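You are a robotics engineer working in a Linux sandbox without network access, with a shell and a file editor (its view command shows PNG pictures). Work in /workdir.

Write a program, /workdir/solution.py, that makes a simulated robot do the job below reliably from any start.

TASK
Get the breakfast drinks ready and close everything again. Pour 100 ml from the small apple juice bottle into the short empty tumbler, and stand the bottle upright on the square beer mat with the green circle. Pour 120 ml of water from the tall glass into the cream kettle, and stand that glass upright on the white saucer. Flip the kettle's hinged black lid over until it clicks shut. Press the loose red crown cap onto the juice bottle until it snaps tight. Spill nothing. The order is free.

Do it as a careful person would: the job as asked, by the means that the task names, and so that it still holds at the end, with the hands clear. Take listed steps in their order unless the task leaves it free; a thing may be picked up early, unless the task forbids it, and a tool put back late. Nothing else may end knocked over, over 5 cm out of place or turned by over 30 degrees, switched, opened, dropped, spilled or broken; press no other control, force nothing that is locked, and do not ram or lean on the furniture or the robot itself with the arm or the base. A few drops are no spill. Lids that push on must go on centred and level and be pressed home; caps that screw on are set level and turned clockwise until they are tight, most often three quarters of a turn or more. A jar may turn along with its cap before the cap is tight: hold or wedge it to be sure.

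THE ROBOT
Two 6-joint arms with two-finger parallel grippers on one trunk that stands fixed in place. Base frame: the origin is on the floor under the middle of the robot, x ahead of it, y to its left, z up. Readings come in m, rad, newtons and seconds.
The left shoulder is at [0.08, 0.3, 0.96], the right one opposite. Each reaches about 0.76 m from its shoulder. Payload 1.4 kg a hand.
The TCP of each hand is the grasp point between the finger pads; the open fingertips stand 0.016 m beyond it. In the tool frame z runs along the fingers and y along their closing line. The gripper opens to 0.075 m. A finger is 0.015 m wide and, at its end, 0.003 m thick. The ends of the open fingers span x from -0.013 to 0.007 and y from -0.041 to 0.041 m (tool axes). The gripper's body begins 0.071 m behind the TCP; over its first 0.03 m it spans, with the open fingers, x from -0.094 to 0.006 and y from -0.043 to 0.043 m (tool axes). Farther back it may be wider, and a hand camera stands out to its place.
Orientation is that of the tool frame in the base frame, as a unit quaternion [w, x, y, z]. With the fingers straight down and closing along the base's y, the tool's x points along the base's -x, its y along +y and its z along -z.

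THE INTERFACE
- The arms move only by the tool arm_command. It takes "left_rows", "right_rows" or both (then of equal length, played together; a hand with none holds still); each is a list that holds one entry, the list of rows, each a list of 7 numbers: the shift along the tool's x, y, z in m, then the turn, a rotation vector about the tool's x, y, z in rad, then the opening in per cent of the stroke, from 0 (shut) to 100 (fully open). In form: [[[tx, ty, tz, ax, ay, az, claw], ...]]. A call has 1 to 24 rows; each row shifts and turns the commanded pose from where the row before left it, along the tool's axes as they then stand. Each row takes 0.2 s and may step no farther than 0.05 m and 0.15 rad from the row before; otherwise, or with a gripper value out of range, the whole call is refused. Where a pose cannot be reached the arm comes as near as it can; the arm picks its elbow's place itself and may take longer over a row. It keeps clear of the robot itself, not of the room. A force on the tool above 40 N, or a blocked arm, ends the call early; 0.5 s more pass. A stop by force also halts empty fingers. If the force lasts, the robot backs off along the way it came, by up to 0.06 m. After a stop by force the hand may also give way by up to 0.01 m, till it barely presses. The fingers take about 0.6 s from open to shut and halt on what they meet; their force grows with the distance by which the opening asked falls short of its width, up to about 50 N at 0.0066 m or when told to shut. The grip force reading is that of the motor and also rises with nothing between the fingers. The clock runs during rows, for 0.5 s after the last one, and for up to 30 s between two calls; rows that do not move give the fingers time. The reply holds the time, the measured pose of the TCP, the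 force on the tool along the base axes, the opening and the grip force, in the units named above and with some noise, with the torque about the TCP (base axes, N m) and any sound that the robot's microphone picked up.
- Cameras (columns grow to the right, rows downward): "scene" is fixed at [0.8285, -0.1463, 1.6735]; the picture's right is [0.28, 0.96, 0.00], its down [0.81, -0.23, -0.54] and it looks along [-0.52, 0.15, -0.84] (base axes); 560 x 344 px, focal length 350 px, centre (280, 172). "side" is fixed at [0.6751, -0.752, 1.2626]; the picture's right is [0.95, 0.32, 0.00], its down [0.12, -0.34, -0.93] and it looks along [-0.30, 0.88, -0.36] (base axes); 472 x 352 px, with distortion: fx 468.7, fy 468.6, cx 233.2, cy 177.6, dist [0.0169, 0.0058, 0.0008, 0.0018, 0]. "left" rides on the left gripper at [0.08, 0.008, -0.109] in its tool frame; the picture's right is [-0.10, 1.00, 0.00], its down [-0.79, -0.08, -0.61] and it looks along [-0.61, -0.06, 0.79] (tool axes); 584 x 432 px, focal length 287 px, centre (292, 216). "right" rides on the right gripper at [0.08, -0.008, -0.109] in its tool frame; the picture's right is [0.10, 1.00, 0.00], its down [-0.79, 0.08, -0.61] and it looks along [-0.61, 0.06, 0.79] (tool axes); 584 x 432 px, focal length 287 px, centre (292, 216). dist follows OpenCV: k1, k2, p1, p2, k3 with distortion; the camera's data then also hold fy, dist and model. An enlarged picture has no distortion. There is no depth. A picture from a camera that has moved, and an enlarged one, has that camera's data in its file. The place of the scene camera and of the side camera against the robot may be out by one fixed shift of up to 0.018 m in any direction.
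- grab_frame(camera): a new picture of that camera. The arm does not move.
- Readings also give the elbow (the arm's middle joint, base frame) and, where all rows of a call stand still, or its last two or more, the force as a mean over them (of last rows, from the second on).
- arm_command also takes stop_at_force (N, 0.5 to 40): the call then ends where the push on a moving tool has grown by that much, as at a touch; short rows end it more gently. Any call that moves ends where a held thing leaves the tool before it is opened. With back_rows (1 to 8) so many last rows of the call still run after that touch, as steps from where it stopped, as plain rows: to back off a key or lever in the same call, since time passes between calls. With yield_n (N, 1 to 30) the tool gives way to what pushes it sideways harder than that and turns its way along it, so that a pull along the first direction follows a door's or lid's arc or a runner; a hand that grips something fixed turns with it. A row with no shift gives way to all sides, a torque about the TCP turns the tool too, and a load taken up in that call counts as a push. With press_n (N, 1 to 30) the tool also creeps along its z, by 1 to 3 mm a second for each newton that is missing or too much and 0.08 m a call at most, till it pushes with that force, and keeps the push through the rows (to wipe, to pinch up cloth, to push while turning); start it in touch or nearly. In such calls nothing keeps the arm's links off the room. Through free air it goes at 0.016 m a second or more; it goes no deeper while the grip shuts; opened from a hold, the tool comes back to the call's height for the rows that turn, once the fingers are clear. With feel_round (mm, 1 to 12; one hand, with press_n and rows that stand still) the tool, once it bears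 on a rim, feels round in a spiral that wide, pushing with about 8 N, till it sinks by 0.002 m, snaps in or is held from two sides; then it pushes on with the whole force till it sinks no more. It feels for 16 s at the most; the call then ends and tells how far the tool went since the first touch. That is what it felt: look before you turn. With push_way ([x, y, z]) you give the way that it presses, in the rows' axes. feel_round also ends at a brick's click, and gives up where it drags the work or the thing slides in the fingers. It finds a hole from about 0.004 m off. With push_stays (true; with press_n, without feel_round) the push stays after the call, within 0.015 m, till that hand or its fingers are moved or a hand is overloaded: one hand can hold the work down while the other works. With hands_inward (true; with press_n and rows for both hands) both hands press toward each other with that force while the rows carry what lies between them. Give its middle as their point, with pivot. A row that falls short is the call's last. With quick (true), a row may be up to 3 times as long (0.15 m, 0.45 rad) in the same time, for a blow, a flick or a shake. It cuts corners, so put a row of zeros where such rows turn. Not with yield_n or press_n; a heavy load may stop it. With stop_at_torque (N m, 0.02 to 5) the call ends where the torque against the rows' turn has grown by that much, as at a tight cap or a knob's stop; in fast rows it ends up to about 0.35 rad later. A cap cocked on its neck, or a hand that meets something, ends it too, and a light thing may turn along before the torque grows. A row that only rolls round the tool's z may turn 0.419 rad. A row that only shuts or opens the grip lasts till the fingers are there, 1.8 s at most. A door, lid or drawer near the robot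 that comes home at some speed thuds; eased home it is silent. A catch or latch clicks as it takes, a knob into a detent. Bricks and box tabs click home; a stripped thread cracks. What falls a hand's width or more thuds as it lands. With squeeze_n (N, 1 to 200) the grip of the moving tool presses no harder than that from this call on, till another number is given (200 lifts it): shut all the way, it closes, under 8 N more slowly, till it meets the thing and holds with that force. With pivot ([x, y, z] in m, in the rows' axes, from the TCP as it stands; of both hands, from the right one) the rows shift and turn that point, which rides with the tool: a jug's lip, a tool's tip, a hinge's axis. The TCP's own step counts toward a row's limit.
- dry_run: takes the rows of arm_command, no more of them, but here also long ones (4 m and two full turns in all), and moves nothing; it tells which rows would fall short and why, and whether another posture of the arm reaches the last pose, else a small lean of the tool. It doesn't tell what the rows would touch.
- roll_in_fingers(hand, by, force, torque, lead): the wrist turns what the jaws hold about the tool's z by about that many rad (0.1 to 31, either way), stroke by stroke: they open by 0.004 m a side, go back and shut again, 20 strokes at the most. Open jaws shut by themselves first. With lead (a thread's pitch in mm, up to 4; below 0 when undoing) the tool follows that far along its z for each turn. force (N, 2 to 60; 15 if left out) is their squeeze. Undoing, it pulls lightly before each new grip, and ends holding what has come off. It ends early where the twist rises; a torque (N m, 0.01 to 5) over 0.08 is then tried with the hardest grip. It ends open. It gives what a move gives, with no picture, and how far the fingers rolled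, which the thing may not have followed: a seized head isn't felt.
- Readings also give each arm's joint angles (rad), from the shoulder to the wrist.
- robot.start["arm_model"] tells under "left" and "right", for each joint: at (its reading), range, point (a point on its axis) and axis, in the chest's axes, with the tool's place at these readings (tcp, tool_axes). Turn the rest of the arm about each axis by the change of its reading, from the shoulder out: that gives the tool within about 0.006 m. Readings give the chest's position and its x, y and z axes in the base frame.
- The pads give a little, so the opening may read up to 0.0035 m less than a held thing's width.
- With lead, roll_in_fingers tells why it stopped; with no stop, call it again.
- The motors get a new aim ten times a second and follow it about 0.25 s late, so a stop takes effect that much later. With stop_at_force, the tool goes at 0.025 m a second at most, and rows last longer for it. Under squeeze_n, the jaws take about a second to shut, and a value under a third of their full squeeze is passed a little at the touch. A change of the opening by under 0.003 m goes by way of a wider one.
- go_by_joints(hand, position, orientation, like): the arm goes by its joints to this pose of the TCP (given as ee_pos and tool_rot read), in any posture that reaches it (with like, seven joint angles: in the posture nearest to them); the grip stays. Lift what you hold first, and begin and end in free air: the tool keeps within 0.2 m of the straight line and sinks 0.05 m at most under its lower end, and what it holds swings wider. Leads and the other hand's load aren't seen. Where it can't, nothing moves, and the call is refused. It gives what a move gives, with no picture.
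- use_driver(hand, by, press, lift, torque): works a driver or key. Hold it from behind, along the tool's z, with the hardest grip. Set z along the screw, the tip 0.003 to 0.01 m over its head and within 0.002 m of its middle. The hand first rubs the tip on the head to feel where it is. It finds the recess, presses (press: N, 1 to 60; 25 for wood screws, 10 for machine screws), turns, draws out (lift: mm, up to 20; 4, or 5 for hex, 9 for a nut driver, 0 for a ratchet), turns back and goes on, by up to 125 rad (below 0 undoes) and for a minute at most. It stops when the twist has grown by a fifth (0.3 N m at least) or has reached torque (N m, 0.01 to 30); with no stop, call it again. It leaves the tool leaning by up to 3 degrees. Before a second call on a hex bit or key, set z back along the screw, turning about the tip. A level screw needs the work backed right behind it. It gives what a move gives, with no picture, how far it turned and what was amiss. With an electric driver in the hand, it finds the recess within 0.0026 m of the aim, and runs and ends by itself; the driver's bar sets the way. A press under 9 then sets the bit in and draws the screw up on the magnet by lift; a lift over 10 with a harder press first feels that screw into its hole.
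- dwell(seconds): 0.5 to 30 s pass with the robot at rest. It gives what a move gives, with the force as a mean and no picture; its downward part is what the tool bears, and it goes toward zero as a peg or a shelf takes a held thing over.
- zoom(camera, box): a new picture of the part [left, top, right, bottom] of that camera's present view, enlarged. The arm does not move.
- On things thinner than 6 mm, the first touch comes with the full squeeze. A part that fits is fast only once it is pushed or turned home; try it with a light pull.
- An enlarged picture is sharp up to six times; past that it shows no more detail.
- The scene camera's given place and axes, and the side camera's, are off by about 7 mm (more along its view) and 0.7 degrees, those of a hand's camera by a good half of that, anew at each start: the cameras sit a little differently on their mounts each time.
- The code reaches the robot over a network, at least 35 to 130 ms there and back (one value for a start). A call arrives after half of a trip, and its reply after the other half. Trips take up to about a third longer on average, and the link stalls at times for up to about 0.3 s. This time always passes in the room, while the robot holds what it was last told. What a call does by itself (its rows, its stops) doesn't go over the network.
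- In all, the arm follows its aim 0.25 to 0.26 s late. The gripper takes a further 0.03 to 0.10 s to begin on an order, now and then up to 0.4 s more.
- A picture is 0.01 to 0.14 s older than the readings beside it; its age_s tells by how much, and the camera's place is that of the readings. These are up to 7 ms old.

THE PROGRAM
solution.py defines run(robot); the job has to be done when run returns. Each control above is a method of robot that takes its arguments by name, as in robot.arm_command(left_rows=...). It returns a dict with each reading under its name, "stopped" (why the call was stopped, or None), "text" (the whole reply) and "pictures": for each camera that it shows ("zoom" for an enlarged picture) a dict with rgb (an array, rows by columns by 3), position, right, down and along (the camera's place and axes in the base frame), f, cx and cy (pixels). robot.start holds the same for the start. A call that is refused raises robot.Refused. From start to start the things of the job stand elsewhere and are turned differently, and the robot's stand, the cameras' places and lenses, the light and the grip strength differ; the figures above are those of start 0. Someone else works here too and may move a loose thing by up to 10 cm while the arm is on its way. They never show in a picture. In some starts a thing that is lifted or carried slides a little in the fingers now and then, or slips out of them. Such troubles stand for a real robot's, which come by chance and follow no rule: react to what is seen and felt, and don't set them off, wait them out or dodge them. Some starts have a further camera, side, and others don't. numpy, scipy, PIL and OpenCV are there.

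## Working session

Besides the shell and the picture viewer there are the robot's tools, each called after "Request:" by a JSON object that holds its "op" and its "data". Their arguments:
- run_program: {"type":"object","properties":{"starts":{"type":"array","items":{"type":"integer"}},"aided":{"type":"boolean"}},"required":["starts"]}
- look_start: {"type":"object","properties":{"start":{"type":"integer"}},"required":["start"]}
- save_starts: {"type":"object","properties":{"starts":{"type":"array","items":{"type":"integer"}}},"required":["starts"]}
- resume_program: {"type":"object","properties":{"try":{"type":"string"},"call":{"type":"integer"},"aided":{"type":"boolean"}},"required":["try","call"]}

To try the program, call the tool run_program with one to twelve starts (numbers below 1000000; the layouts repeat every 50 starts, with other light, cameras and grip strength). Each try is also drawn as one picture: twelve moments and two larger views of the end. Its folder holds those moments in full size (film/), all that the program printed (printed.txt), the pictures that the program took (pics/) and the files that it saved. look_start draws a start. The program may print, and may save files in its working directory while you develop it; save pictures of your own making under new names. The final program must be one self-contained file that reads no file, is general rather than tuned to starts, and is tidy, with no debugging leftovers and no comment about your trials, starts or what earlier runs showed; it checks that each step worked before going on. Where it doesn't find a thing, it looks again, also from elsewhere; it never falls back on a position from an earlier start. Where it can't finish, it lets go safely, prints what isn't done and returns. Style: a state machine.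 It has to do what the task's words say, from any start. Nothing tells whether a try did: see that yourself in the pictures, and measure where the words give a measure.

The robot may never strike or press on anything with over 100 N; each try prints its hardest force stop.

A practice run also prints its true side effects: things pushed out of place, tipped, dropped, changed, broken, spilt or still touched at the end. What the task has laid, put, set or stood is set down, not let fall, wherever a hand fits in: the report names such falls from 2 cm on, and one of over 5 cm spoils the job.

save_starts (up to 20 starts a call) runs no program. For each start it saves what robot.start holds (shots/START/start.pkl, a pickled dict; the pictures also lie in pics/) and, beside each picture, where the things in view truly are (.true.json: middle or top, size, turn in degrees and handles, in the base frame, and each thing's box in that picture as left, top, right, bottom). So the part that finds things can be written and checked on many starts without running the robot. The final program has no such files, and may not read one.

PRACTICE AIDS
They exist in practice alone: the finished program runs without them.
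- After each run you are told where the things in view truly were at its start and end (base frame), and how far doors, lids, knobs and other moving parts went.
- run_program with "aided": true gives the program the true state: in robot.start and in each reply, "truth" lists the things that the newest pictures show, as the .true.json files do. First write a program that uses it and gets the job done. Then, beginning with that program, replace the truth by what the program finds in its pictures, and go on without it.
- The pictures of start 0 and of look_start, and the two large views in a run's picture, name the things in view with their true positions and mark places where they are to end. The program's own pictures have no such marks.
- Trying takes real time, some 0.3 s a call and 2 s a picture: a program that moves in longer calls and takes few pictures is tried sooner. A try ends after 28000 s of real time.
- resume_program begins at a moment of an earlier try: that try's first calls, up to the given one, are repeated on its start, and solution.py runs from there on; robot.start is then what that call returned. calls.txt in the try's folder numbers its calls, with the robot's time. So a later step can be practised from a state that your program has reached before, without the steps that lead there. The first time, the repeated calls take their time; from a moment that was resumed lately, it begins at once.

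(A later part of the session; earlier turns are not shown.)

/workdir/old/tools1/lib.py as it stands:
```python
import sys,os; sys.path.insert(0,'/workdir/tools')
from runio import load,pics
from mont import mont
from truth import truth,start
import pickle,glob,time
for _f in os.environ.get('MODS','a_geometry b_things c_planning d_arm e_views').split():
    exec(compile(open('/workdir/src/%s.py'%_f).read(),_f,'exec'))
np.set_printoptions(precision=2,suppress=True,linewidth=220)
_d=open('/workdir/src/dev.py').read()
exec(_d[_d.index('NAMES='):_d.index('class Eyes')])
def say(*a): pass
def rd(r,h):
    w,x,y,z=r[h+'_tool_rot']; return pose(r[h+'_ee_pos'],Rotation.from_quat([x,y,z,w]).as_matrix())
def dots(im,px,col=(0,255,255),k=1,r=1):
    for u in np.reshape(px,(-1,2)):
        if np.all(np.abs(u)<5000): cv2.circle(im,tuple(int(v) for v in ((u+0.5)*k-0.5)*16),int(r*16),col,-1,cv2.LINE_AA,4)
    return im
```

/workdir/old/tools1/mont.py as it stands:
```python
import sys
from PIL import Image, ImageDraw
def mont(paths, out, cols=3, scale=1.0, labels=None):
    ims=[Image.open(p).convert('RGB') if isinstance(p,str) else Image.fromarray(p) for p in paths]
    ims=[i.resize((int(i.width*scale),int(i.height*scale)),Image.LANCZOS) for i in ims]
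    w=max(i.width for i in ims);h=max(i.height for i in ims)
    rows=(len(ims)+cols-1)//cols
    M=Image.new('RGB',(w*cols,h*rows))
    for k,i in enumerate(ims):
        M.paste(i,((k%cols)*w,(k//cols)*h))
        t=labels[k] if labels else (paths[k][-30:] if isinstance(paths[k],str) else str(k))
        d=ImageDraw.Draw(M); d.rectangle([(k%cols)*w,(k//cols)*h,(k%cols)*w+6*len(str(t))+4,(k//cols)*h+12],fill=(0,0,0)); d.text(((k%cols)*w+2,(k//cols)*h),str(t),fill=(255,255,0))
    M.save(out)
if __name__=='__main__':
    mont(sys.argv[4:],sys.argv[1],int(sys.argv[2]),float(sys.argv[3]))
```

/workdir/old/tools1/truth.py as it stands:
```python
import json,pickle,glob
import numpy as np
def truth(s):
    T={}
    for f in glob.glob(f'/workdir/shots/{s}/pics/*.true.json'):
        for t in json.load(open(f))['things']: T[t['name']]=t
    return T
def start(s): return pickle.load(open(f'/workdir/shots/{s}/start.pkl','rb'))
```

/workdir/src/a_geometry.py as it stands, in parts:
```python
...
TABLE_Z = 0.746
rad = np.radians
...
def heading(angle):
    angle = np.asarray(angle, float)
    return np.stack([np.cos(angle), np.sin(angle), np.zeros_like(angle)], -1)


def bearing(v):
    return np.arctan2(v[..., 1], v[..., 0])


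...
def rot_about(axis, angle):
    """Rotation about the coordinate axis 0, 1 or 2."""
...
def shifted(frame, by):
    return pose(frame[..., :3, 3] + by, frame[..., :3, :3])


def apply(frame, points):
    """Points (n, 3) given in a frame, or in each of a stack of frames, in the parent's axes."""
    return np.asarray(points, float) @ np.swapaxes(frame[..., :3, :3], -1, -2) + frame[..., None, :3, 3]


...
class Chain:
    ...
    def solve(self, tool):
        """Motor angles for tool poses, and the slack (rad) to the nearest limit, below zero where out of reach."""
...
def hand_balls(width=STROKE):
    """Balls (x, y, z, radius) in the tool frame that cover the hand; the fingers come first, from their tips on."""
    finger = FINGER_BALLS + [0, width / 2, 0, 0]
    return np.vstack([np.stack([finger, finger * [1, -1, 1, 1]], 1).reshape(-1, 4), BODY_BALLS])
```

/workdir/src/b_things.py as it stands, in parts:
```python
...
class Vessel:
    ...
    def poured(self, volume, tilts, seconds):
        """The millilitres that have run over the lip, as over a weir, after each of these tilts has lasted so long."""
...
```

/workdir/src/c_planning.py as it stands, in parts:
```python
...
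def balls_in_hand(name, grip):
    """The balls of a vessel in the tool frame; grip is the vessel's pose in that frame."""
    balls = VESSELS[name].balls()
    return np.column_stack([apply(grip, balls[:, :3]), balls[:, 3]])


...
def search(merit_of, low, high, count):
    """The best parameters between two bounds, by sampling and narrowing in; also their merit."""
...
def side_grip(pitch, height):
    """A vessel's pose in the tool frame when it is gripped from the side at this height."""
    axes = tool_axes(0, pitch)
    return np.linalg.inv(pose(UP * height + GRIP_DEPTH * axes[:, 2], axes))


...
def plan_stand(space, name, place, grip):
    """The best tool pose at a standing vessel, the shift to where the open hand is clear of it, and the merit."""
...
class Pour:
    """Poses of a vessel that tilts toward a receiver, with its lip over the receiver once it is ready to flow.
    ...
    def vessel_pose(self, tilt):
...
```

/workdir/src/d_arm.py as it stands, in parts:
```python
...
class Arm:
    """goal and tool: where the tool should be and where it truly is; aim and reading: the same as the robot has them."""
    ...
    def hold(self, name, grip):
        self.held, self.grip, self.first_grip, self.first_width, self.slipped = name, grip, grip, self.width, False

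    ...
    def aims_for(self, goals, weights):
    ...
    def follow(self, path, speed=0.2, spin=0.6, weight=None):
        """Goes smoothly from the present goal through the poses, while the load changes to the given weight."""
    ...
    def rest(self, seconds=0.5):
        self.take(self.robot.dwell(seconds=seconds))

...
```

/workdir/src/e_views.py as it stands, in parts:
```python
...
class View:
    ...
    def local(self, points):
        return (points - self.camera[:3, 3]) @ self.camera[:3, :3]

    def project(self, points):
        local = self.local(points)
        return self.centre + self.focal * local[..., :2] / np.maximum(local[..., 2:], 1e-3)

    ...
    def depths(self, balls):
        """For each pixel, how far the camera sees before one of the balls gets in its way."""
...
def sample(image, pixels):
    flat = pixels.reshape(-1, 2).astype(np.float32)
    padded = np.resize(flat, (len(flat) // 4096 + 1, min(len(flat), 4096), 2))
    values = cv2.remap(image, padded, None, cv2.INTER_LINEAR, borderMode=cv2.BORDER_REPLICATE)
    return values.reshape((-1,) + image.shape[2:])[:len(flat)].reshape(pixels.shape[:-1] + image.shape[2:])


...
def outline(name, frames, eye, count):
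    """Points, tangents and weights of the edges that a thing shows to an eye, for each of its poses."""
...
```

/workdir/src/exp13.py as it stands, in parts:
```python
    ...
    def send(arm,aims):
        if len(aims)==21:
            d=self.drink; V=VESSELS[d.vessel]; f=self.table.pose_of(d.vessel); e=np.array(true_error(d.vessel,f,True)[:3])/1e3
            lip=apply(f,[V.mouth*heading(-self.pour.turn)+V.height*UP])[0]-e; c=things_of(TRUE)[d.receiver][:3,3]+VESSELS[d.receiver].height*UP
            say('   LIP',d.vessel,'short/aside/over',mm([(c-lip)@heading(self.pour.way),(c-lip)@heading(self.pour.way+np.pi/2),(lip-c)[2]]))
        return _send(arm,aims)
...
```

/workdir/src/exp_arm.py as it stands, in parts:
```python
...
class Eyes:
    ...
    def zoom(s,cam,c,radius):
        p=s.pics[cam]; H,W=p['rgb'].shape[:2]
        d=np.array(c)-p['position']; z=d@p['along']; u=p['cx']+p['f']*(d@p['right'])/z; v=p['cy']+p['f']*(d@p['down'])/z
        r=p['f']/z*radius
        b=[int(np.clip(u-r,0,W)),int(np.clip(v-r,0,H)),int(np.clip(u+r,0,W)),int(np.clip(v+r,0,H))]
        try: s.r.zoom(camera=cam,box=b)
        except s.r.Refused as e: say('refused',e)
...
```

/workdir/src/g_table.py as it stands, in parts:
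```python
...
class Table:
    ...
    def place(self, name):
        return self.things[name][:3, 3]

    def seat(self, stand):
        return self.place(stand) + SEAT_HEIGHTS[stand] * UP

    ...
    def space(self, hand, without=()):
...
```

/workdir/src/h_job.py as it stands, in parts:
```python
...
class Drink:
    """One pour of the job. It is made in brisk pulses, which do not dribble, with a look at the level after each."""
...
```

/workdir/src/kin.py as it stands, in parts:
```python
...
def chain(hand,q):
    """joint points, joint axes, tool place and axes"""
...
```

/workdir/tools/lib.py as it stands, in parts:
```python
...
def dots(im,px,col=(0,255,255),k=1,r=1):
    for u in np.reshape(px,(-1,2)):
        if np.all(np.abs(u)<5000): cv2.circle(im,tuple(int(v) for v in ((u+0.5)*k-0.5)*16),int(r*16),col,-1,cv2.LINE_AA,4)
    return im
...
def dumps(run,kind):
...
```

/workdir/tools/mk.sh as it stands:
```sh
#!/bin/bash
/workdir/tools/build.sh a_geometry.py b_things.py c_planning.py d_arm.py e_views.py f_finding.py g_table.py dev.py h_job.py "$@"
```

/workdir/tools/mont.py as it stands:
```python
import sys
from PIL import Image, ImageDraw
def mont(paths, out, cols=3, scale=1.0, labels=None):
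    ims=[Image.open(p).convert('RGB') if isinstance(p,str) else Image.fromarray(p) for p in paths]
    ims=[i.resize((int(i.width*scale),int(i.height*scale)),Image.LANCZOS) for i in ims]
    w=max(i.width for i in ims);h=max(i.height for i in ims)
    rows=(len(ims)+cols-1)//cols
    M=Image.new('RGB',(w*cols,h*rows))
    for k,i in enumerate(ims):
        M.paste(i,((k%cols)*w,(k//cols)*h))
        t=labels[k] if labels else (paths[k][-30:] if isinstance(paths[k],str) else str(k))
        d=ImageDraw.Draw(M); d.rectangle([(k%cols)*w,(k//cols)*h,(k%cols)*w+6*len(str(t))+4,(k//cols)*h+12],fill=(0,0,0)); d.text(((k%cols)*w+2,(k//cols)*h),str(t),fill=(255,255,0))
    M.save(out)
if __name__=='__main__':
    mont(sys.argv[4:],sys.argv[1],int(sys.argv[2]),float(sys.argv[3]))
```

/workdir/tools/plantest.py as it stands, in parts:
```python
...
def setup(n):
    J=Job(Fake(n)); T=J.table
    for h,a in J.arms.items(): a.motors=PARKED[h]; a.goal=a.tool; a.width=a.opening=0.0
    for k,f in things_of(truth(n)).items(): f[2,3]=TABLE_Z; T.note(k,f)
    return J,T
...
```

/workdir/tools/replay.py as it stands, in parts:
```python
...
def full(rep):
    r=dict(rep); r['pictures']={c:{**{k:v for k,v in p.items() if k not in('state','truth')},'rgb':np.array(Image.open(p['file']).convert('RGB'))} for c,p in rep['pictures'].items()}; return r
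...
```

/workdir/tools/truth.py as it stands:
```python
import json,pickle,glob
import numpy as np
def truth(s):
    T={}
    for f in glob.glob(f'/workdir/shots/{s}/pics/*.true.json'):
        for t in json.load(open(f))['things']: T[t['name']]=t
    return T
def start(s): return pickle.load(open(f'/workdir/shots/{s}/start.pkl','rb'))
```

```bash
cd /workdir && cat > /tmp/p2.py <<'E'
__name__='x'
exec(open('/workdir/tools/plantest.py').read())
def stream_room(P,grip,tilt,width):
    vp=P.vessel_pose(np.asarray(tilt)); balls=hand_balls(2*P.vessel.radius)
    lip=(vp[...,:3,:3]@(P.vessel.mouth*heading(-P.turn)+P.vessel.height*UP)[...,None])[...,0]+vp[...,:3,3]
    rel=(apply(vp@np.linalg.inv(grip),balls[:,:3])-lip[...,None,:])@rot_about(2,P.way)
    return (np.linalg.norm(np.stack([np.minimum(rel[...,0],0),rel[...,1],np.maximum(rel[...,2],0)],-1),axis=-1)-balls[:,3]).min(-1)-width
def lowest(space,drink,place,grip,t0,t1):
    ready, most = drink.ready_tilt, drink.most_tilt
    tilts = np.array([0, ready - Pour.LOWERING, 0, ready / 3, 2 * ready / 3, ready, (ready + most) / 2, most])
    drooping = np.arange(len(tilts)) < 2
    balls, load = hand_balls(2 * VESSELS[drink.vessel].radius), balls_in_hand(drink.vessel, grip)
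    def merit_of(choices):
        tools = Pour(drink, place, choices[:, None]).vessel_pose(tilts) @ np.linalg.inv(grip)
        joints, slack = space.chain.solve(tools[:, 2:])
        at=np.degrees(np.abs(choices[:,1]))
        good = (slack.min(1) > 0) & (np.abs(np.diff(joints, axis=1)).max((1, 2)) < 1.2)&(at>=t0)&(at<=t1)
        room = np.full(len(choices), -0.2)
        room[good] = (space.room(shifted(tools[good], -DROOP * drooping[:, None] * UP), balls, load) + 0.02 * drooping).min(1)
        return 10*np.minimum(room-0.014,0)-choices[:,2]-0.3*np.hypot(choices[:,3],choices[:,4])
    best=(-9,None)
    for s in (-1,1):
        lo,hi=sorted([s*rad(t0),s*rad(t1)])
        c,m=search(merit_of,[-np.pi,lo,0.015,-0.005,-0.02,-0.8],[np.pi,hi,0.18,0.005,0.02,0.8],1500)
        if m>best[0]: best=(m,c)
    return best
if sys.argv[1]=='s':
    J,T=setup(0)
    for name in GRIPS:
        d=J.drinks[name]
        for p,h in GRIPS[name]+[(0,0.12),(17,0.109)]:
            g=side_grip(rad(p),h)
            print(name,p,h,[int(1e3*stream_room(Pour(d,np.zeros(3),np.array([0,rad(t),0.05,0,0,0])),g,d.most_tilt-rad(8),0)) for t in (100,90,80,70,60,45)])
    sys.exit()
for n in range(int(sys.argv[1]),35,2):
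    J,T=setup(n); d=J.drinks['glass']; name='glass'; K=T.things['kettle']
    line='%2d K%s yaw%4.0f'%(n,K[:2,3],np.degrees(bearing(K[:3,0]))%360)
    for hand in SIDE:
        free, at_stand = T.space(hand, [name]), T.space(hand, [name, d.stand])
        E=np.array([[plan_stand(free,name,T.place(name),side_grip(rad(p),h))[2],plan_stand(at_stand,name,T.seat(d.stand),side_grip(rad(p),h))[2]] for p,h in ((10,0.11),(20,0.08),(35,0.1))])
        line+=' |%s %s'%(hand[0],' '.join('%3d/%3d'%tuple(np.clip(e*1e3,-99,99)) for e in E))
        for t0,t1 in ((85,95),(55,70),(0,45)):
            m,c=lowest(free,d,T.place('kettle'),side_grip(rad(10),0.11),t0,t1)
            line+=' g%3d%s'%(c[2]*1e3,'!' if m<-c[2]-0.02 else ' ')
    print(line,flush=True)
E
OMP_NUM_THREADS=1 python3 /tmp/p2.py s; (OMP_NUM_THREADS=1 python3 /tmp/p2.py 0 > /tmp/a0.txt &  OMP_NUM_THREADS=1 python3 /tmp/p2.py 1 > /tmp/a1.txt; wait); cat /tmp/a0.txt /tmp/a1.txt | sort -n
```

```text
bottle 15 0.084 [19, 25, 31, 35, 38, 41]
bottle 21 0.082 [9, 16, 21, 26, 29, 32]
bottle 27 0.084 [-1, 5, 10, 15, 19, 24]
bottle 32 0.088 [-11, -4, 1, 6, 11, 17]
bottle 0 0.12 [34, 40, 45, 49, 52, 54]
bottle 17 0.109 [13, 19, 25, 30, 33, 36]
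glass 20 0.08 [7, 15, 21, 27, 33, 41]
glass 27 0.08 [-3, 3, 10, 16, 22, 30]
glass 10 0.11 [10, 14, 19, 23, 25, 30]
glass 15 0.095 [13, 20, 27, 32, 36, 41]
glass 25 0.095 [0, 6, 13, 20, 26, 35]
glass 35 0.1 [-16, -9, -2, 4, 10, 20]
glass 45 0.11 [-17, -10, -15, -12, -5, 4]
glass 0 0.12 [6, 10, 12, 15, 17, 21]
glass 17 0.109 [8, 12, 17, 22, 26, 30]
 0 K[ 0.54 -0.21] yaw 194 |l  34/ 33  23/ 22  23/ 22 g139! g 41! g 15! |r  33/ 28  23/ 21  23/ 22 g134  g103  g 91 
 1 K[ 0.52 -0.16] yaw  23 |l  33/ 34  22/ 23  22/ 23 g 40  g 29  g 37  |r  33/-15  23/ 17  23/ 20 g 39  g 29  g 26 
 2 K[ 0.65 -0.06] yaw  80 |l  32/ 32  22/ 22  23/ 23 g136  g110  g 15! |r  34/ 33  23/ 23  23/ 23 g 38  g 29  g 37 
 3 K[ 0.58 -0.11] yaw 184 |l  32/ 34  23/ 23  23/ 23 g136  g109  g 15! |r  34/ 31  23/ 21  23/ 22 g139  g107  g 97 
 4 K[ 0.63 -0.07] yaw 266 |l  33/ 34  22/ 23  23/ 23 g 38  g 31  g 15! |r  34/ 32  23/ 22  23/ 23 g120  g 70  g 56!
 5 K[ 0.64 -0.15] yaw 128 |l  34/ 34  23/ 23  23/ 23 g 54! g 15! g 15! |r  34/ 31  23/ 21  23/ 22 g 41  g 35  g 35!
 6 K[ 0.64 -0.11] yaw 112 |l  32/ 34  23/ 23  23/ 23 g128! g 24! g 15! |r  32/ 32  23/ 22  23/ 23 g 40  g 35  g 42 
 7 K[ 0.62 -0.15] yaw 186 |l  33/ 34  23/ 23  23/ 23 g124! g 18! g 15! |r  34/ 31  23/ 21  23/ 23 g142  g117  g106 
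 8 K[ 0.59 -0.11] yaw  90 |l  34/ 34  23/ 23  23/ 23 g139  g102  g 15! |r  33/ 32  23/ 22  23/ 23 g 39  g 29  g 28 
 9 K[ 0.64 -0.23] yaw 357 |l  33/ 34  23/ 23  23/ 23 g 15! g 15! g 15! |r  34/ 32  23/ 22  23/ 23 g 39  g 29  g 28 
10 K[ 0.58 -0.11] yaw   1 |l  21/ 34  22/ 23  22/ 23 g 39  g 29  g 15! |r  31/ 31  22/ 21  22/ 23 g 39  g 29  g 27 
11 K[ 0.57 -0.17] yaw 349 |l  32/ 32  22/ 23  23/ 23 g 39  g 29  g 15! |r  32/ 32  21/ 22  23/ 23 g 39  g 29  g 27 
12 K[ 0.6  -0.19] yaw 352 |l  23/ 34  20/ 23  20/ 23 g 39  g 30  g 15! |r  27/ 28  23/ 21  23/ 22 g 39  g 29  g 27 
13 K[ 0.57 -0.09] yaw 352 |l  32/ 34  23/ 23  23/ 23 g 39  g 29  g 27  |r  33/ 33  23/ 23  23/ 23 g 40  g 29  g 26 
14 K[ 0.55 -0.12] yaw  32 |l  33/ 34  23/ 23  23/ 23 g 38  g 30  g 35  |r  29/  7  22/ 20  23/ 21 g 39  g 28  g 28 
15 K[ 0.65 -0.17] yaw 343 |l  16/ 34  16/ 23  14/ 23 g 15! g 15! g 15! |r   7/ 32   8/ 21  11/ 23 g 40  g 28  g 28 
16 K[ 0.6  -0.07] yaw 179 |l  32/ 30  22/ 22  23/ 22 g144  g107  g 15! |r  29/ 32  22/ 22  23/ 22 g142  g110  g 95 
17 K[ 0.56 -0.18] yaw 351 |l  34/ 34  23/ 23  23/ 23 g 39  g 29  g 15! |r  34/ 32  23/ 22  23/ 23 g 39  g 29  g 27 
18 K[ 0.66 -0.08] yaw 202 |l  33/ 34  23/ 23  23/ 23 g134! g 28! g 15! |r  34/ 29  23/ 21  23/ 22 g145  g122  g 37!
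19 K[ 0.53 -0.16] yaw 346 |l  24/ 34  23/ 23  23/ 23 g 39  g 29  g 15! |r  10/-21  20/ 16  22/ 19 g 39  g 29  g 27 
20 K[ 0.65 -0.06] yaw 257 |l  32/ 33  22/ 23  23/ 23 g 41  g 37  g 15! |r  32/ 32  22/ 22  23/ 23 g136  g 92  g 63!
21 K[ 0.6  -0.09] yaw 356 |l  18/ 32  19/ 22  19/ 22 g 40  g 29  g 15! |r  19/ 31  19/ 21  19/ 22 g 39  g 29  g 27 
22 K[ 0.58 -0.12] yaw   1 |l  33/ 34  23/ 23  23/ 23 g 40  g 29  g 15! |r  23/ 32  19/ 22  15/ 23 g 39  g 29  g 27 
23 K[ 0.62 -0.2 ] yaw 171 |l  32/ 34  22/ 23  23/ 23 g 35! g 15! g 15! |r  33/ 22  22/ 21  23/ 22 g142  g117  g100 
24 K[ 0.48 -0.15] yaw  41 |l  31/ 34  22/ 23  23/ 23 g 38  g 35  g 36  |r  34/-16  23/ 16  23/ 20 g 39  g 28  g 27 
25 K[ 0.56 -0.12] yaw 352 |l  32/ 34  22/ 23  23/ 23 g 39  g 29  g 15! |r  34/ 31  23/ 21  23/ 22 g 39  g 29  g 27 
26 K[ 0.57 -0.24] yaw 176 |l  23/ 34  23/ 23  23/ 23 g 31! g 15! g 15! |r   9/  0  11/ 19  22/ 21 g138  g110  g 94 
27 K[ 0.6  -0.13] yaw 131 |l  23/ 34  22/ 23  22/ 23 g143  g112! g 15! |r  29/ 23  22/ 20  23/ 22 g 39  g 37  g 73 
28 K[ 0.59 -0.15] yaw 333 |l  22/ 34  20/ 23  20/ 23 g 39  g 30  g 15! |r  30/ 32  23/ 22  23/ 23 g 38  g 28  g 28 
29 K[ 0.59 -0.18] yaw 176 |l  33/ 34  23/ 23  23/ 23 g 15! g 31! g 15! |r  28/ -3  21/ 17  21/ 21 g142  g118  g 96 
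30 K[ 0.57 -0.13] yaw 344 |l  33/ 34  23/ 23  23/ 23 g 39  g 29  g 15! |r  33/ 32  23/ 21  23/ 23 g 39  g 30  g 27 
31 K[ 0.52 -0.14] yaw 183 |l  34/ 33  23/ 23  23/ 23 g137  g 99  g 28! |r  31/ 34  22/ 23  22/ 23 g138  g102  g 87 
32 K[ 0.59 -0.18] yaw 282 |l  34/ 34  23/ 23  23/ 23 g 38  g 30  g 15! |r  34/ 32  23/ 22  23/ 23 g 43  g 36  g 43 
33 K[ 0.68 -0.11] yaw 303 |l  33/ 34  23/ 23  23/ 23 g 15! g 15! g 15! |r  33/ 31  23/ 21  23/ 22 g 36  g 34  g 15!
34 K[ 0.63 -0.09] yaw 182 |l  31/ 34  22/ 23  23/ 23 g145  g124! g 15! |r  33/ 13  23/ 20  23/ 21 g146  g117  g 60!
```

```bash
cd /workdir && ls runs | cut -c1-3 | uniq -c | tr '\n' ';'; echo; for e in 5 7 8 9; do echo "== exp$e"; grep -nE "tilt|pour|ramp" src/exp$e.py | cut -c1-210 | head -12; done
```

```text
      1 003;      1 004;      3 005;      3 006;      3 007;      6 008;      1 009;      3 010;      2 011;      3 012;      3 013;      5 014;     12 015;      3 016;      8 017;     12 018;      8 019;     10 020;      1 021;      1 022;      1 023;
== exp5
22:        t=robot.T[NAMES[name]]; say(what,'true',t['centre'],t['tilt'],'model',apply(a.reading@g,[[0,0,V.height/2]])[0].round(3),'%.1f'%np.degrees(np.arccos((a.reading@g)[2,2])),'w',a.width,'err',(a.error()[:
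34:    P,m=plan_pour(sp,name,rec,W[rec][:3,3],g,tr); P.short=np.maximum(P.short,0.015); say('pour',m,np.degrees([P.way,P.turn]),P.gap,P.short)
40:        a.follow([at(t) for t in np.linspace(0,t0,12)],speed=0.1,spin=0.4); a.settle(0.004,2); tell('tilted')
44:        a.play([at(t) for t in ts],a.weight-drop); tell('poured')
== exp7
== exp8
== exp9
26:        t=robot.T['crown cap']; b=robot.T[NAMES['bottle']]; say(w,'cap',t['centre'],t.get('tilt'),'model',(a.reading@g)[:3,3],'bottle',b['centre'],b['tilt'],'w',a.width,'err',(a.error()[:3]*1e3).round(1),a.r
```

```bash
cd /workdir && cat > src/exp14.py <<'E'


def run(robot):
    arm=Arm(robot,'right'); arm.opening=0.0
    d=Drink("glass", "kettle", "saucer", 120, 90, rad(54), rad(85),content=193.3)
    K=np.array([0.590,-0.181,TABLE_Z])
    P=Pour(d,K,np.array([rad(88),rad(-89),0.1571,-0.0045,-0.0033,0]))
    arm.hold('glass',np.linalg.inv(arm.tool)@P.vessel_pose(np.array(d.ready_tilt))); arm.weight=d.weight
    arm.aim=arm.aims_for(arm.goal[None],[arm.weight])[0]
    P=Pour(d,K,np.array([rad(88),rad(TURN),GAP,-0.0045,-0.0033,0]))
    tools=lambda t:P.vessel_pose(rad(np.array(t,float)))@np.linalg.inv(arm.grip)
    arm.follow(tools([54]),speed=0.05,spin=0.2)
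    def z(n=1):
        for _ in range(n): robot.zoom(camera='scene',box=[151,137,334,292])
    def go(t): arm.send(arm.aims_for(tools(t),[arm.weight]*len(t)))
    SCRIPT(go,z,arm)
    arm.follow(tools(np.linspace(42,0,12)),speed=0.1,spin=0.4)
    robot.zoom(camera='scene',box=[116,121,248,252]); robot.zoom(camera='scene',box=[177,163,356,342])
TURN,GAP=-65,0.145
def SCRIPT(go,z,arm):
    go(np.linspace(54,68,13)[1:]); z(6); arm.rest(0.5); z(2); arm.rest(1.0); z(2)
    go(np.linspace(68,73,9)[1:]); z(4); arm.rest(0.5); z(1)
    go(np.linspace(73,78,17)[1:]); z(3)
    go(np.linspace(78,42,6)[1:])
E
tools/mk.sh exp14.py
```

```text
(no output)
```

Request:
{"op": "resume_program", "data": {"try": "020_start29", "call": 222, "aided": false}}

```text
start 29: the program ran to its end; ended at 304 s after 29 calls; force stops 0; side effects: spilled 18 ml or g; cocktail glass is still touched; something was spilt; picture: runs/024_start29/film.png
truly, at the start (base frame, m): apple juice bottle middle [0.602, 0.188, 0.841], turned -169.0 degrees; whisky tumbler middle [0.553, 0.284, 0.79], turned 91.0 degrees; beer mat middle [0.402, 0.234, 0.747], turned 163.0 degrees; highball glass middle [0.62, -0.028, 0.821], turned -14.0 degrees; kettle middle [0.561, -0.178, 0.844], turned 176.0 degrees; left saucer middle [0.31, -0.232, 0.753], turned 84.0 degrees; kettle lid middle [0.539, -0.176, 1.002], turned to 81.8 degrees (shut 0.0, open 82.0); crown cap middle [0.35, 0.06, 0.75], turned 90.0 degrees; kettle switch middle [0.544, -0.079, 0.768], turned to 0.0 degrees (shut 0.0, open 14.0)
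truly, at the end (base frame, m): apple juice bottle middle [0.401, 0.234, 0.843], turned -177.0 degrees; whisky tumbler middle [0.553, 0.284, 0.79], turned 91.0 degrees; beer mat middle [0.402, 0.234, 0.747], turned 163.0 degrees; highball glass middle [0.592, -0.354, 1.163], turned 30.0 degrees; kettle middle [0.561, -0.178, 0.844], turned 176.0 degrees; left saucer middle [0.31, -0.232, 0.753], turned 84.0 degrees; kettle lid middle [0.539, -0.176, 1.002], turned to 81.8 degrees (shut 0.0, open 82.0); crown cap middle [0.404, 0.233, 0.941], turned 120.0 degrees
truly, parts that move: kettle lid turns from 0 (shut) to 82 (open) degrees: 81.8 at the start, 81.8 to 81.8 on the way, 81.8 at the end; kettle switch turns from 0 (shut) to 14 (open) degrees: 0 at the start, 0 to 0 on the way, 0 at the end
```

```bash
cd /workdir; python3 tools/mont.py view/m.png 5 0.68 $(ls runs/024_start29/pics/*zoom.png | head -20)
```

```text
(no output)
```

View /workdir/view/m.png

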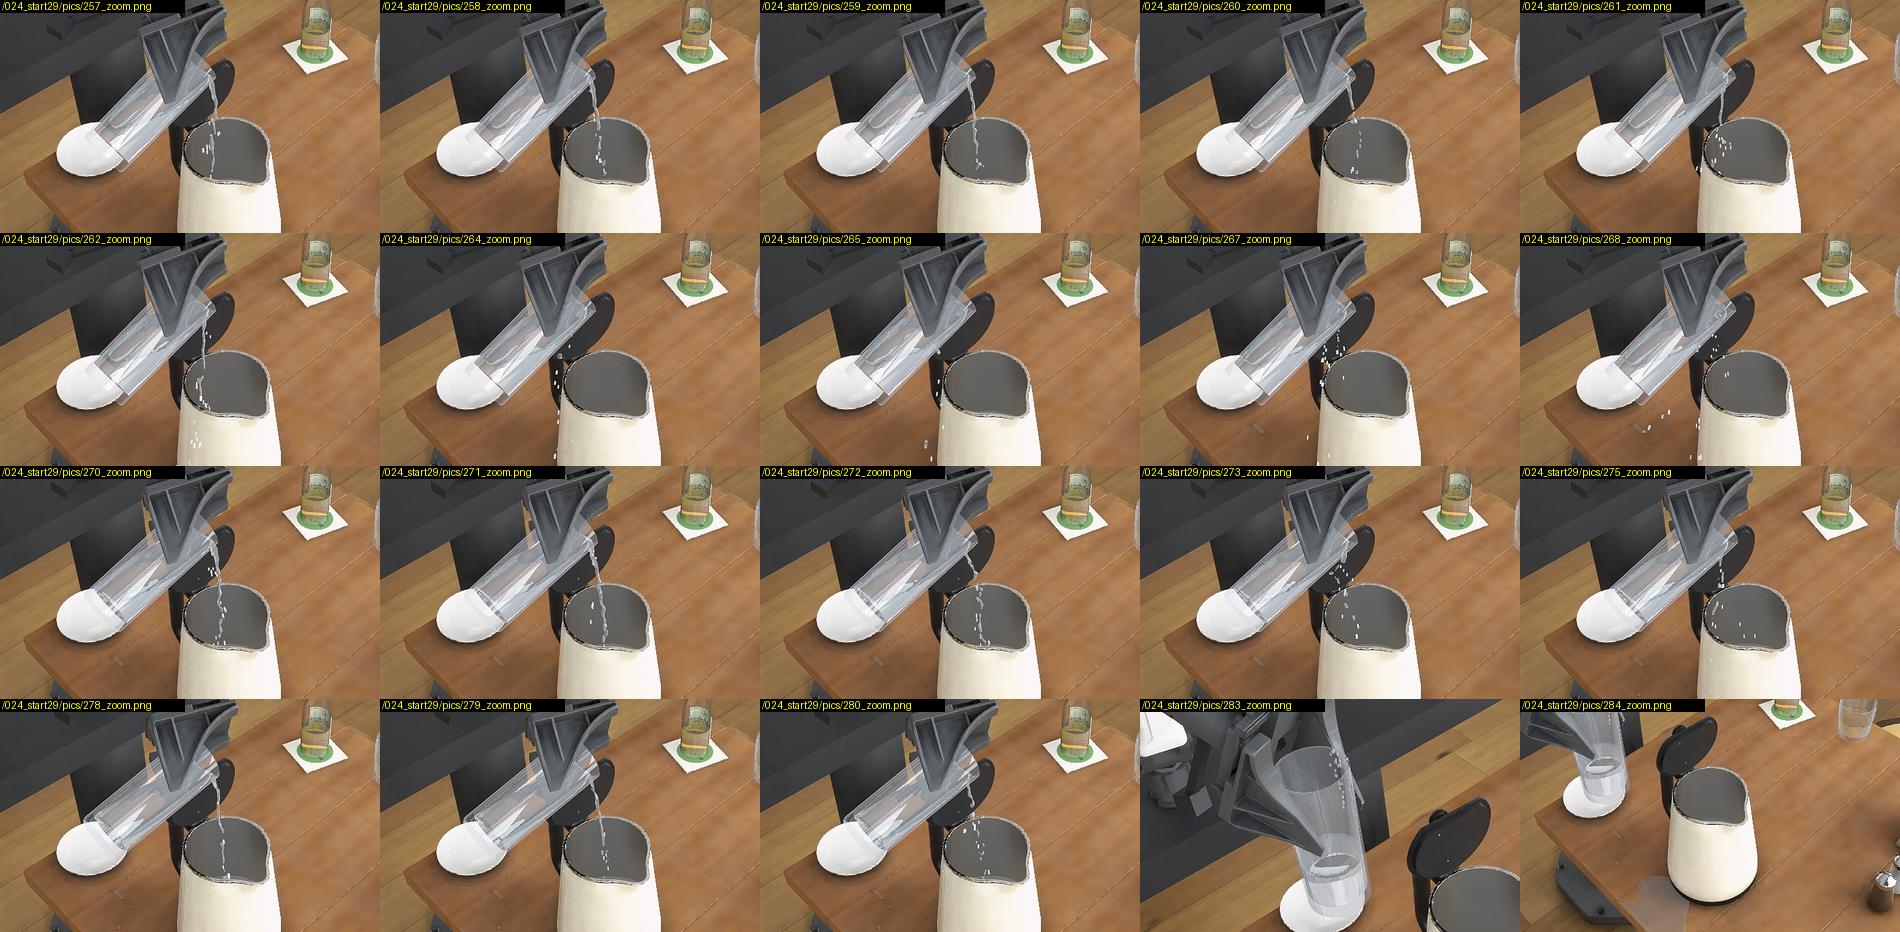

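```bash
cd /workdir && cat > /tmp/v4.py <<'E'
import sys; sys.path.insert(0,'/workdir/tools')
from lib import *
ims=[];lab=[]
for d in sorted(glob.glob('/workdir/runs/'+sys.argv[1])):
    run=os.path.basename(d)
    for e in dumps(run,'final'):
        if e['name']=='tumbler':
            for v in e['views'][:3]:
                ims.append(cv2.resize(v.rgb,(300,int(300*v.rgb.shape[0]/v.rgb.shape[1])),interpolation=cv2.INTER_AREA)[:222]); lab.append('%s %s'%(run,v.name))
mont(ims,'/workdir/view/m.png',6,1.0,lab)
E
OMP_NUM_THREADS=1 python3 /tmp/v4.py '020_*'
```

```text
(no output)
```

View /workdir/view/m.png

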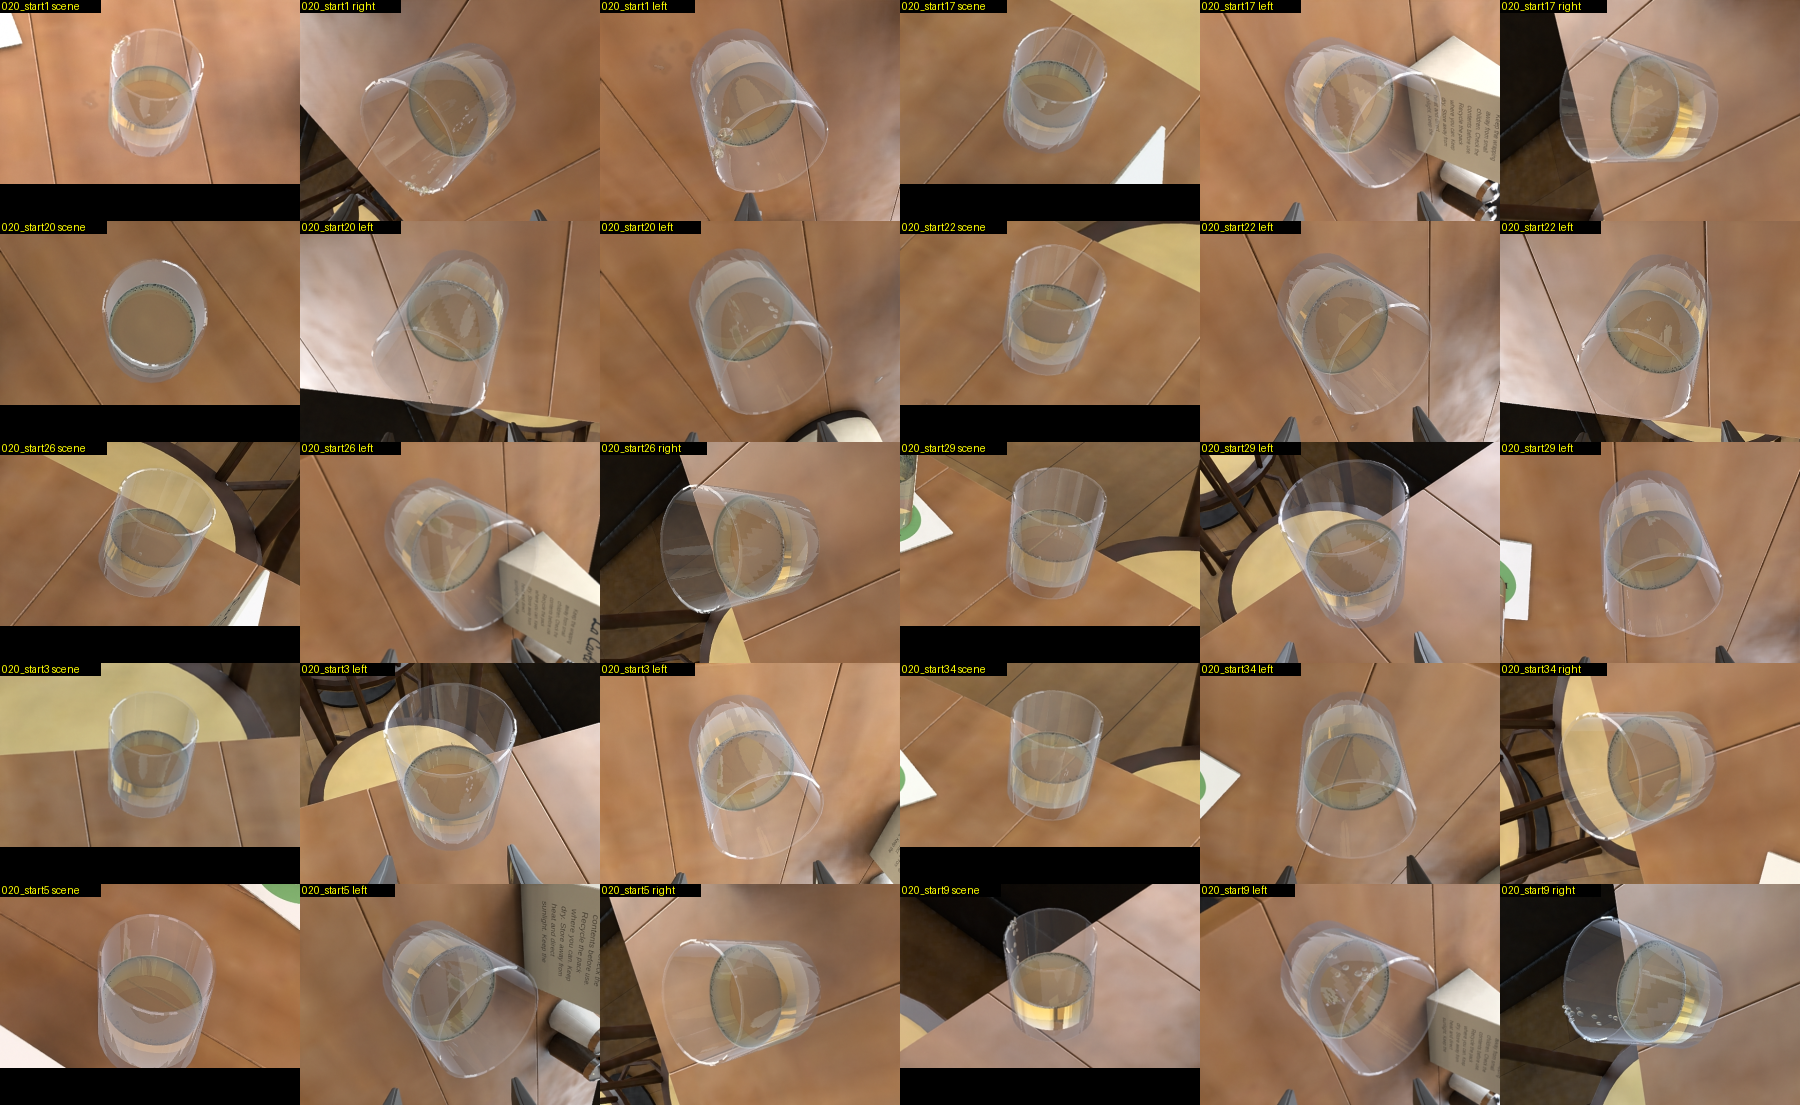

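```bash
cd /workdir && cat > /tmp/w1.py <<'E'
import sys; sys.path.insert(0,'/workdir/tools')
from lib import *
V=VESSELS['glass']
def sim(content,start,peak,ramp,hold):
    t=np.interp(np.arange(0.125,ramp+hold+5,0.25),[0,ramp,ramp+hold,ramp+hold+5],rad([start,peak,peak,42]))
    o=V.poured(content,t,0.05); return o,np.diff(np.r_[0,o])/0.05,np.degrees(t)
for content,want in ((193.5,90),(103.5,30),(90,16),(82,8)):
    on=[t for t in np.arange(50,85,0.25) if V.poured(content,[rad(t)],1)[-1]>0.01][0]
    for ramp,hold,start in ((4,12,54),(12,6,max(54,on-8)),(10,5,max(54,on-8)),(8,5,max(54,on-8)),(12,3,max(54,on-8))):
        P=np.linspace(on,88,40); peak=np.interp(want,[sim(content,start,p,ramp,hold)[0][-1] for p in P],P)
        o,q,t=sim(content,start,peak,ramp,hold)
        print(content,want,'onset',on,(ramp,hold,start),'peak %.1f Qmax %.0f Qend %.0f  vol at Q<8: %.1f (tilt<72: %.1f)  ml/deg %.1f'%(peak,q.max(),q[4*(ramp+hold)-1],(q*(q<8)).sum()*.05,(q*(q<15)*(t<72)).sum()*.05,sim(content,start,peak+.5,ramp,hold)[0][-1]-sim(content,start,peak-.5,ramp,hold)[0][-1]))
E
OMP_NUM_THREADS=1 python3 /tmp/w1.py
```

```text
193.5 90 onset 62.25 (4, 12, 54) peak 76.6 Qmax 99 Qend 8  vol at Q<8: 0.4 (tilt<72: 0.7)  ml/deg 8.6
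193.5 90 onset 62.25 (12, 6, np.float64(54.25)) peak 77.8 Qmax 68 Qend 17  vol at Q<8: 1.3 (tilt<72: 3.0)  ml/deg 8.4
193.5 90 onset 62.25 (10, 5, np.float64(54.25)) peak 78.4 Qmax 80 Qend 22  vol at Q<8: 0.9 (tilt<72: 2.5)  ml/deg 8.2
193.5 90 onset 62.25 (8, 5, np.float64(54.25)) peak 78.5 Qmax 92 Qend 24  vol at Q<8: 0.8 (tilt<72: 1.7)  ml/deg 8.2
193.5 90 onset 62.25 (12, 3, np.float64(54.25)) peak 79.4 Qmax 77 Qend 33  vol at Q<8: 1.3 (tilt<72: 2.6)  ml/deg 8.0
103.5 30 onset 74.25 (4, 12, 54) peak 79.4 Qmax 28 Qend 5  vol at Q<8: 5.6 (tilt<72: 0.0)  ml/deg 7.4
103.5 30 onset 74.25 (12, 6, np.float64(66.25)) peak 80.2 Qmax 25 Qend 9  vol at Q<8: 1.5 (tilt<72: 0.0)  ml/deg 7.0
103.5 30 onset 74.25 (10, 5, np.float64(66.25)) peak 80.6 Qmax 29 Qend 12  vol at Q<8: 1.3 (tilt<72: 0.0)  ml/deg 6.8
103.5 30 onset 74.25 (8, 5, np.float64(66.25)) peak 80.7 Qmax 32 Qend 12  vol at Q<8: 1.1 (tilt<72: 0.0)  ml/deg 6.7
103.5 30 onset 74.25 (12, 3, np.float64(66.25)) peak 81.3 Qmax 31 Qend 17  vol at Q<8: 1.4 (tilt<72: 0.0)  ml/deg 6.5
90 16 onset 75.75 (4, 12, 54) peak 79.0 Qmax 13 Qend 3  vol at Q<8: 9.0 (tilt<72: 0.0)  ml/deg 6.6
90 16 onset 75.75 (12, 6, np.float64(67.75)) peak 79.7 Qmax 14 Qend 6  vol at Q<8: 4.6 (tilt<72: 0.0)  ml/deg 6.1
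90 16 onset 75.75 (10, 5, np.float64(67.75)) peak 79.9 Qmax 16 Qend 8  vol at Q<8: 2.0 (tilt<72: 0.0)  ml/deg 5.8
90 16 onset 75.75 (8, 5, np.float64(67.75)) peak 80.0 Qmax 17 Qend 8  vol at Q<8: 1.4 (tilt<72: 0.0)  ml/deg 5.7
90 16 onset 75.75 (12, 3, np.float64(67.75)) peak 80.5 Qmax 19 Qend 11  vol at Q<8: 1.9 (tilt<72: 0.0)  ml/deg 5.4
82 8 onset 76.5 (4, 12, 54) peak 78.6 Qmax 5 Qend 2  vol at Q<8: 8.0 (tilt<72: 0.0)  ml/deg 5.5
82 8 onset 76.5 (12, 6, np.float64(68.5)) peak 79.1 Qmax 7 Qend 4  vol at Q<8: 8.0 (tilt<72: 0.0)  ml/deg 4.9
82 8 onset 76.5 (10, 5, np.float64(68.5)) peak 79.3 Qmax 8 Qend 5  vol at Q<8: 7.2 (tilt<72: 0.0)  ml/deg 4.7
82 8 onset 76.5 (8, 5, np.float64(68.5)) peak 79.4 Qmax 9 Qend 5  vol at Q<8: 6.7 (tilt<72: 0.0)  ml/deg 4.6
82 8 onset 76.5 (12, 3, np.float64(68.5)) peak 79.8 Qmax 10 Qend 7  vol at Q<8: 3.8 (tilt<72: 0.0)  ml/deg 4.3
```

```bash
cd /workdir && python3 - <<'E'
s=open('src/exp14.py').read()
s=s.replace("GAP,-0.0045,-0.0033,0]))\n    tools","GAP,-0.018,-0.0033,0]))\n    tools")
s=s[:s.index('TURN,GAP=')]+'''TURN,GAP=-70,0.15
def SCRIPT(go,z,arm):
    def look():
        arm.rest(1.0); robot.zoom(camera='scene',box=[116,121,248,252]); robot.zoom(camera='scene',box=[177,163,356,342])
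    robot=arm.robot
    go(np.interp(np.arange(1,24),[0,12,18,23],[54,77.8,77.8,42])); z()
    go(np.linspace(42,0,12)[1:]); look(); go(np.linspace(0,60,14)[1:]); go([63,65,66]); arm.rest(0.5)
    go(np.interp(np.arange(1,24),[0,12,18,23],[66,80.2,80.2,42])); z()
'''
open('src/exp14.py','w').write(s)
E
tools/mk.sh exp14.py
```

```text
(no output)
```

Request:
{"op": "resume_program", "data": {"try": "020_start29", "call": 222, "aided": false}}

```text
start 29: the program ran to its end; ended at 309 s after 15 calls; force stops 0; side effects: cocktail glass is still touched; picture: runs/025_start29/film.png
truly, at the start (base frame, m): apple juice bottle middle [0.602, 0.188, 0.841], turned -169.0 degrees; whisky tumbler middle [0.553, 0.284, 0.79], turned 91.0 degrees; beer mat middle [0.402, 0.234, 0.747], turned 163.0 degrees; highball glass middle [0.62, -0.028, 0.821], turned -14.0 degrees; kettle middle [0.561, -0.178, 0.844], turned 176.0 degrees; left saucer middle [0.31, -0.232, 0.753], turned 84.0 degrees; kettle lid middle [0.539, -0.176, 1.002], turned to 81.8 degrees (shut 0.0, open 82.0); crown cap middle [0.35, 0.06, 0.75], turned 90.0 degrees; kettle switch middle [0.544, -0.079, 0.768], turned to 0.0 degrees (shut 0.0, open 14.0)
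truly, at the end (base frame, m): apple juice bottle middle [0.401, 0.234, 0.843], turned -177.0 degrees; whisky tumbler middle [0.553, 0.284, 0.79], turned 91.0 degrees; beer mat middle [0.402, 0.234, 0.747], turned 163.0 degrees; highball glass middle [0.59, -0.34, 1.178], turned 21.0 degrees; kettle middle [0.561, -0.178, 0.844], turned 176.0 degrees; left saucer middle [0.31, -0.232, 0.753], turned 84.0 degrees; kettle lid middle [0.539, -0.176, 1.002], turned to 81.8 degrees (shut 0.0, open 82.0); crown cap middle [0.404, 0.233, 0.941], turned 120.0 degrees
truly, parts that move: kettle lid turns from 0 (shut) to 82 (open) degrees: 81.8 at the start, 81.8 to 81.8 on the way, 81.8 at the end; kettle switch turns from 0 (shut) to 14 (open) degrees: 0 at the start, 0 to 0 on the way, 0 at the end
```

```bash
cd /workdir; python3 tools/mont.py view/m.png 3 0.9 $(ls runs/025_start29/pics/*zoom.png | head -20)
```

```text
(no output)
```

View /workdir/view/m.png

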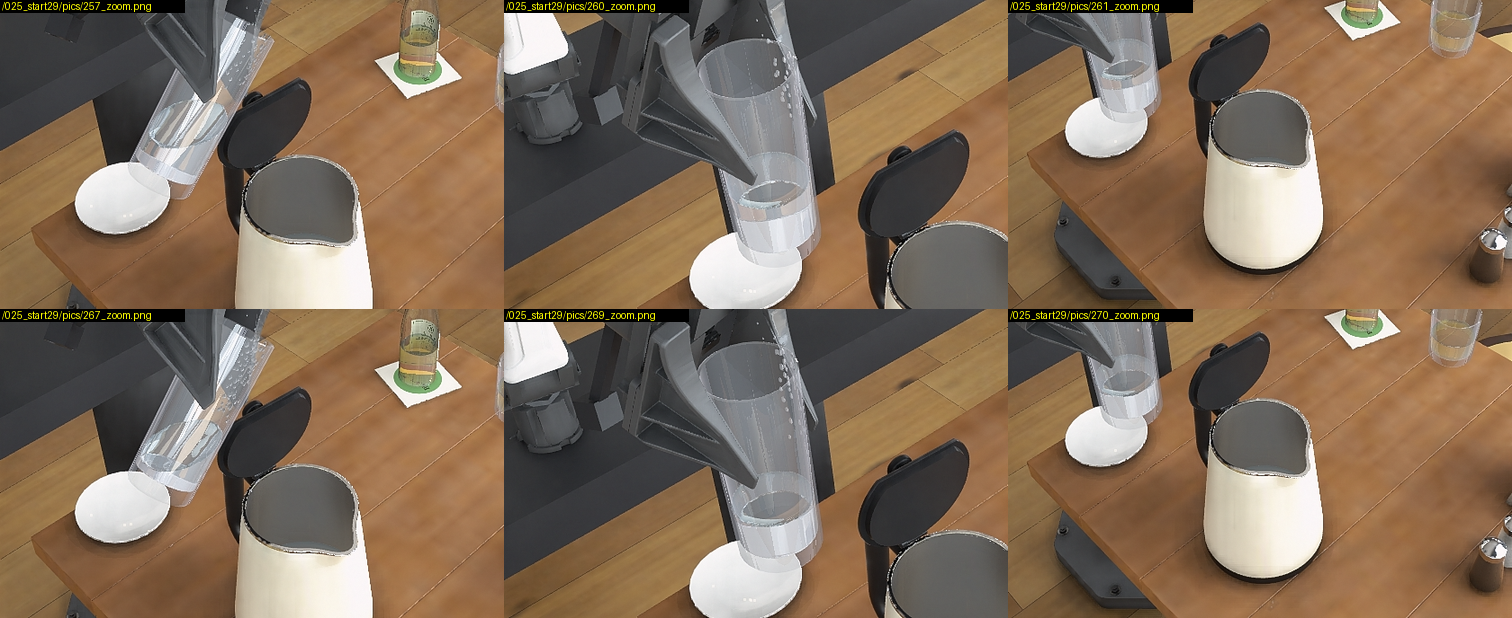

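```bash
cd /workdir && cat > /tmp/g0.py <<'E'
import sys; sys.path.insert(0,'/workdir/tools')
from lib import *
ims=[];lab=[]
for run in ('020_start5','020_start26','020_start3'):
    R=list(dumps(run,'ref')); H=list(dumps(run,'hand'))
    for r in R[:2]:
        hs=[h for h in H if h['name']==r['name']]
        for e,f in ((r,r['held']),(hs[1],hs[1]['first'])) if run!='020_start5' else ((r,r['held']),(hs[-1],hs[-1]['first'])):
            v=e['views'][0]; p,t,w=outline(e['name'],f,v.camera[:3,3],48); im=v.rgb.copy()
            D=v.depths(v.robot_balls); px=v.project(p); vis=sample(D,px)>v.local(p)[:,2]
            dots(im,px[vis],(0,255,255),1,1.3); dots(im,px[~vis],(255,0,0),1,1.3); ims.append(im); lab.append('%s %d'%(run,e['call']))
mont(ims,'/workdir/view/m.png',4,0.75,lab)
E
OMP_NUM_THREADS=1 python3 /tmp/g0.py
```

```text
(no output)
```

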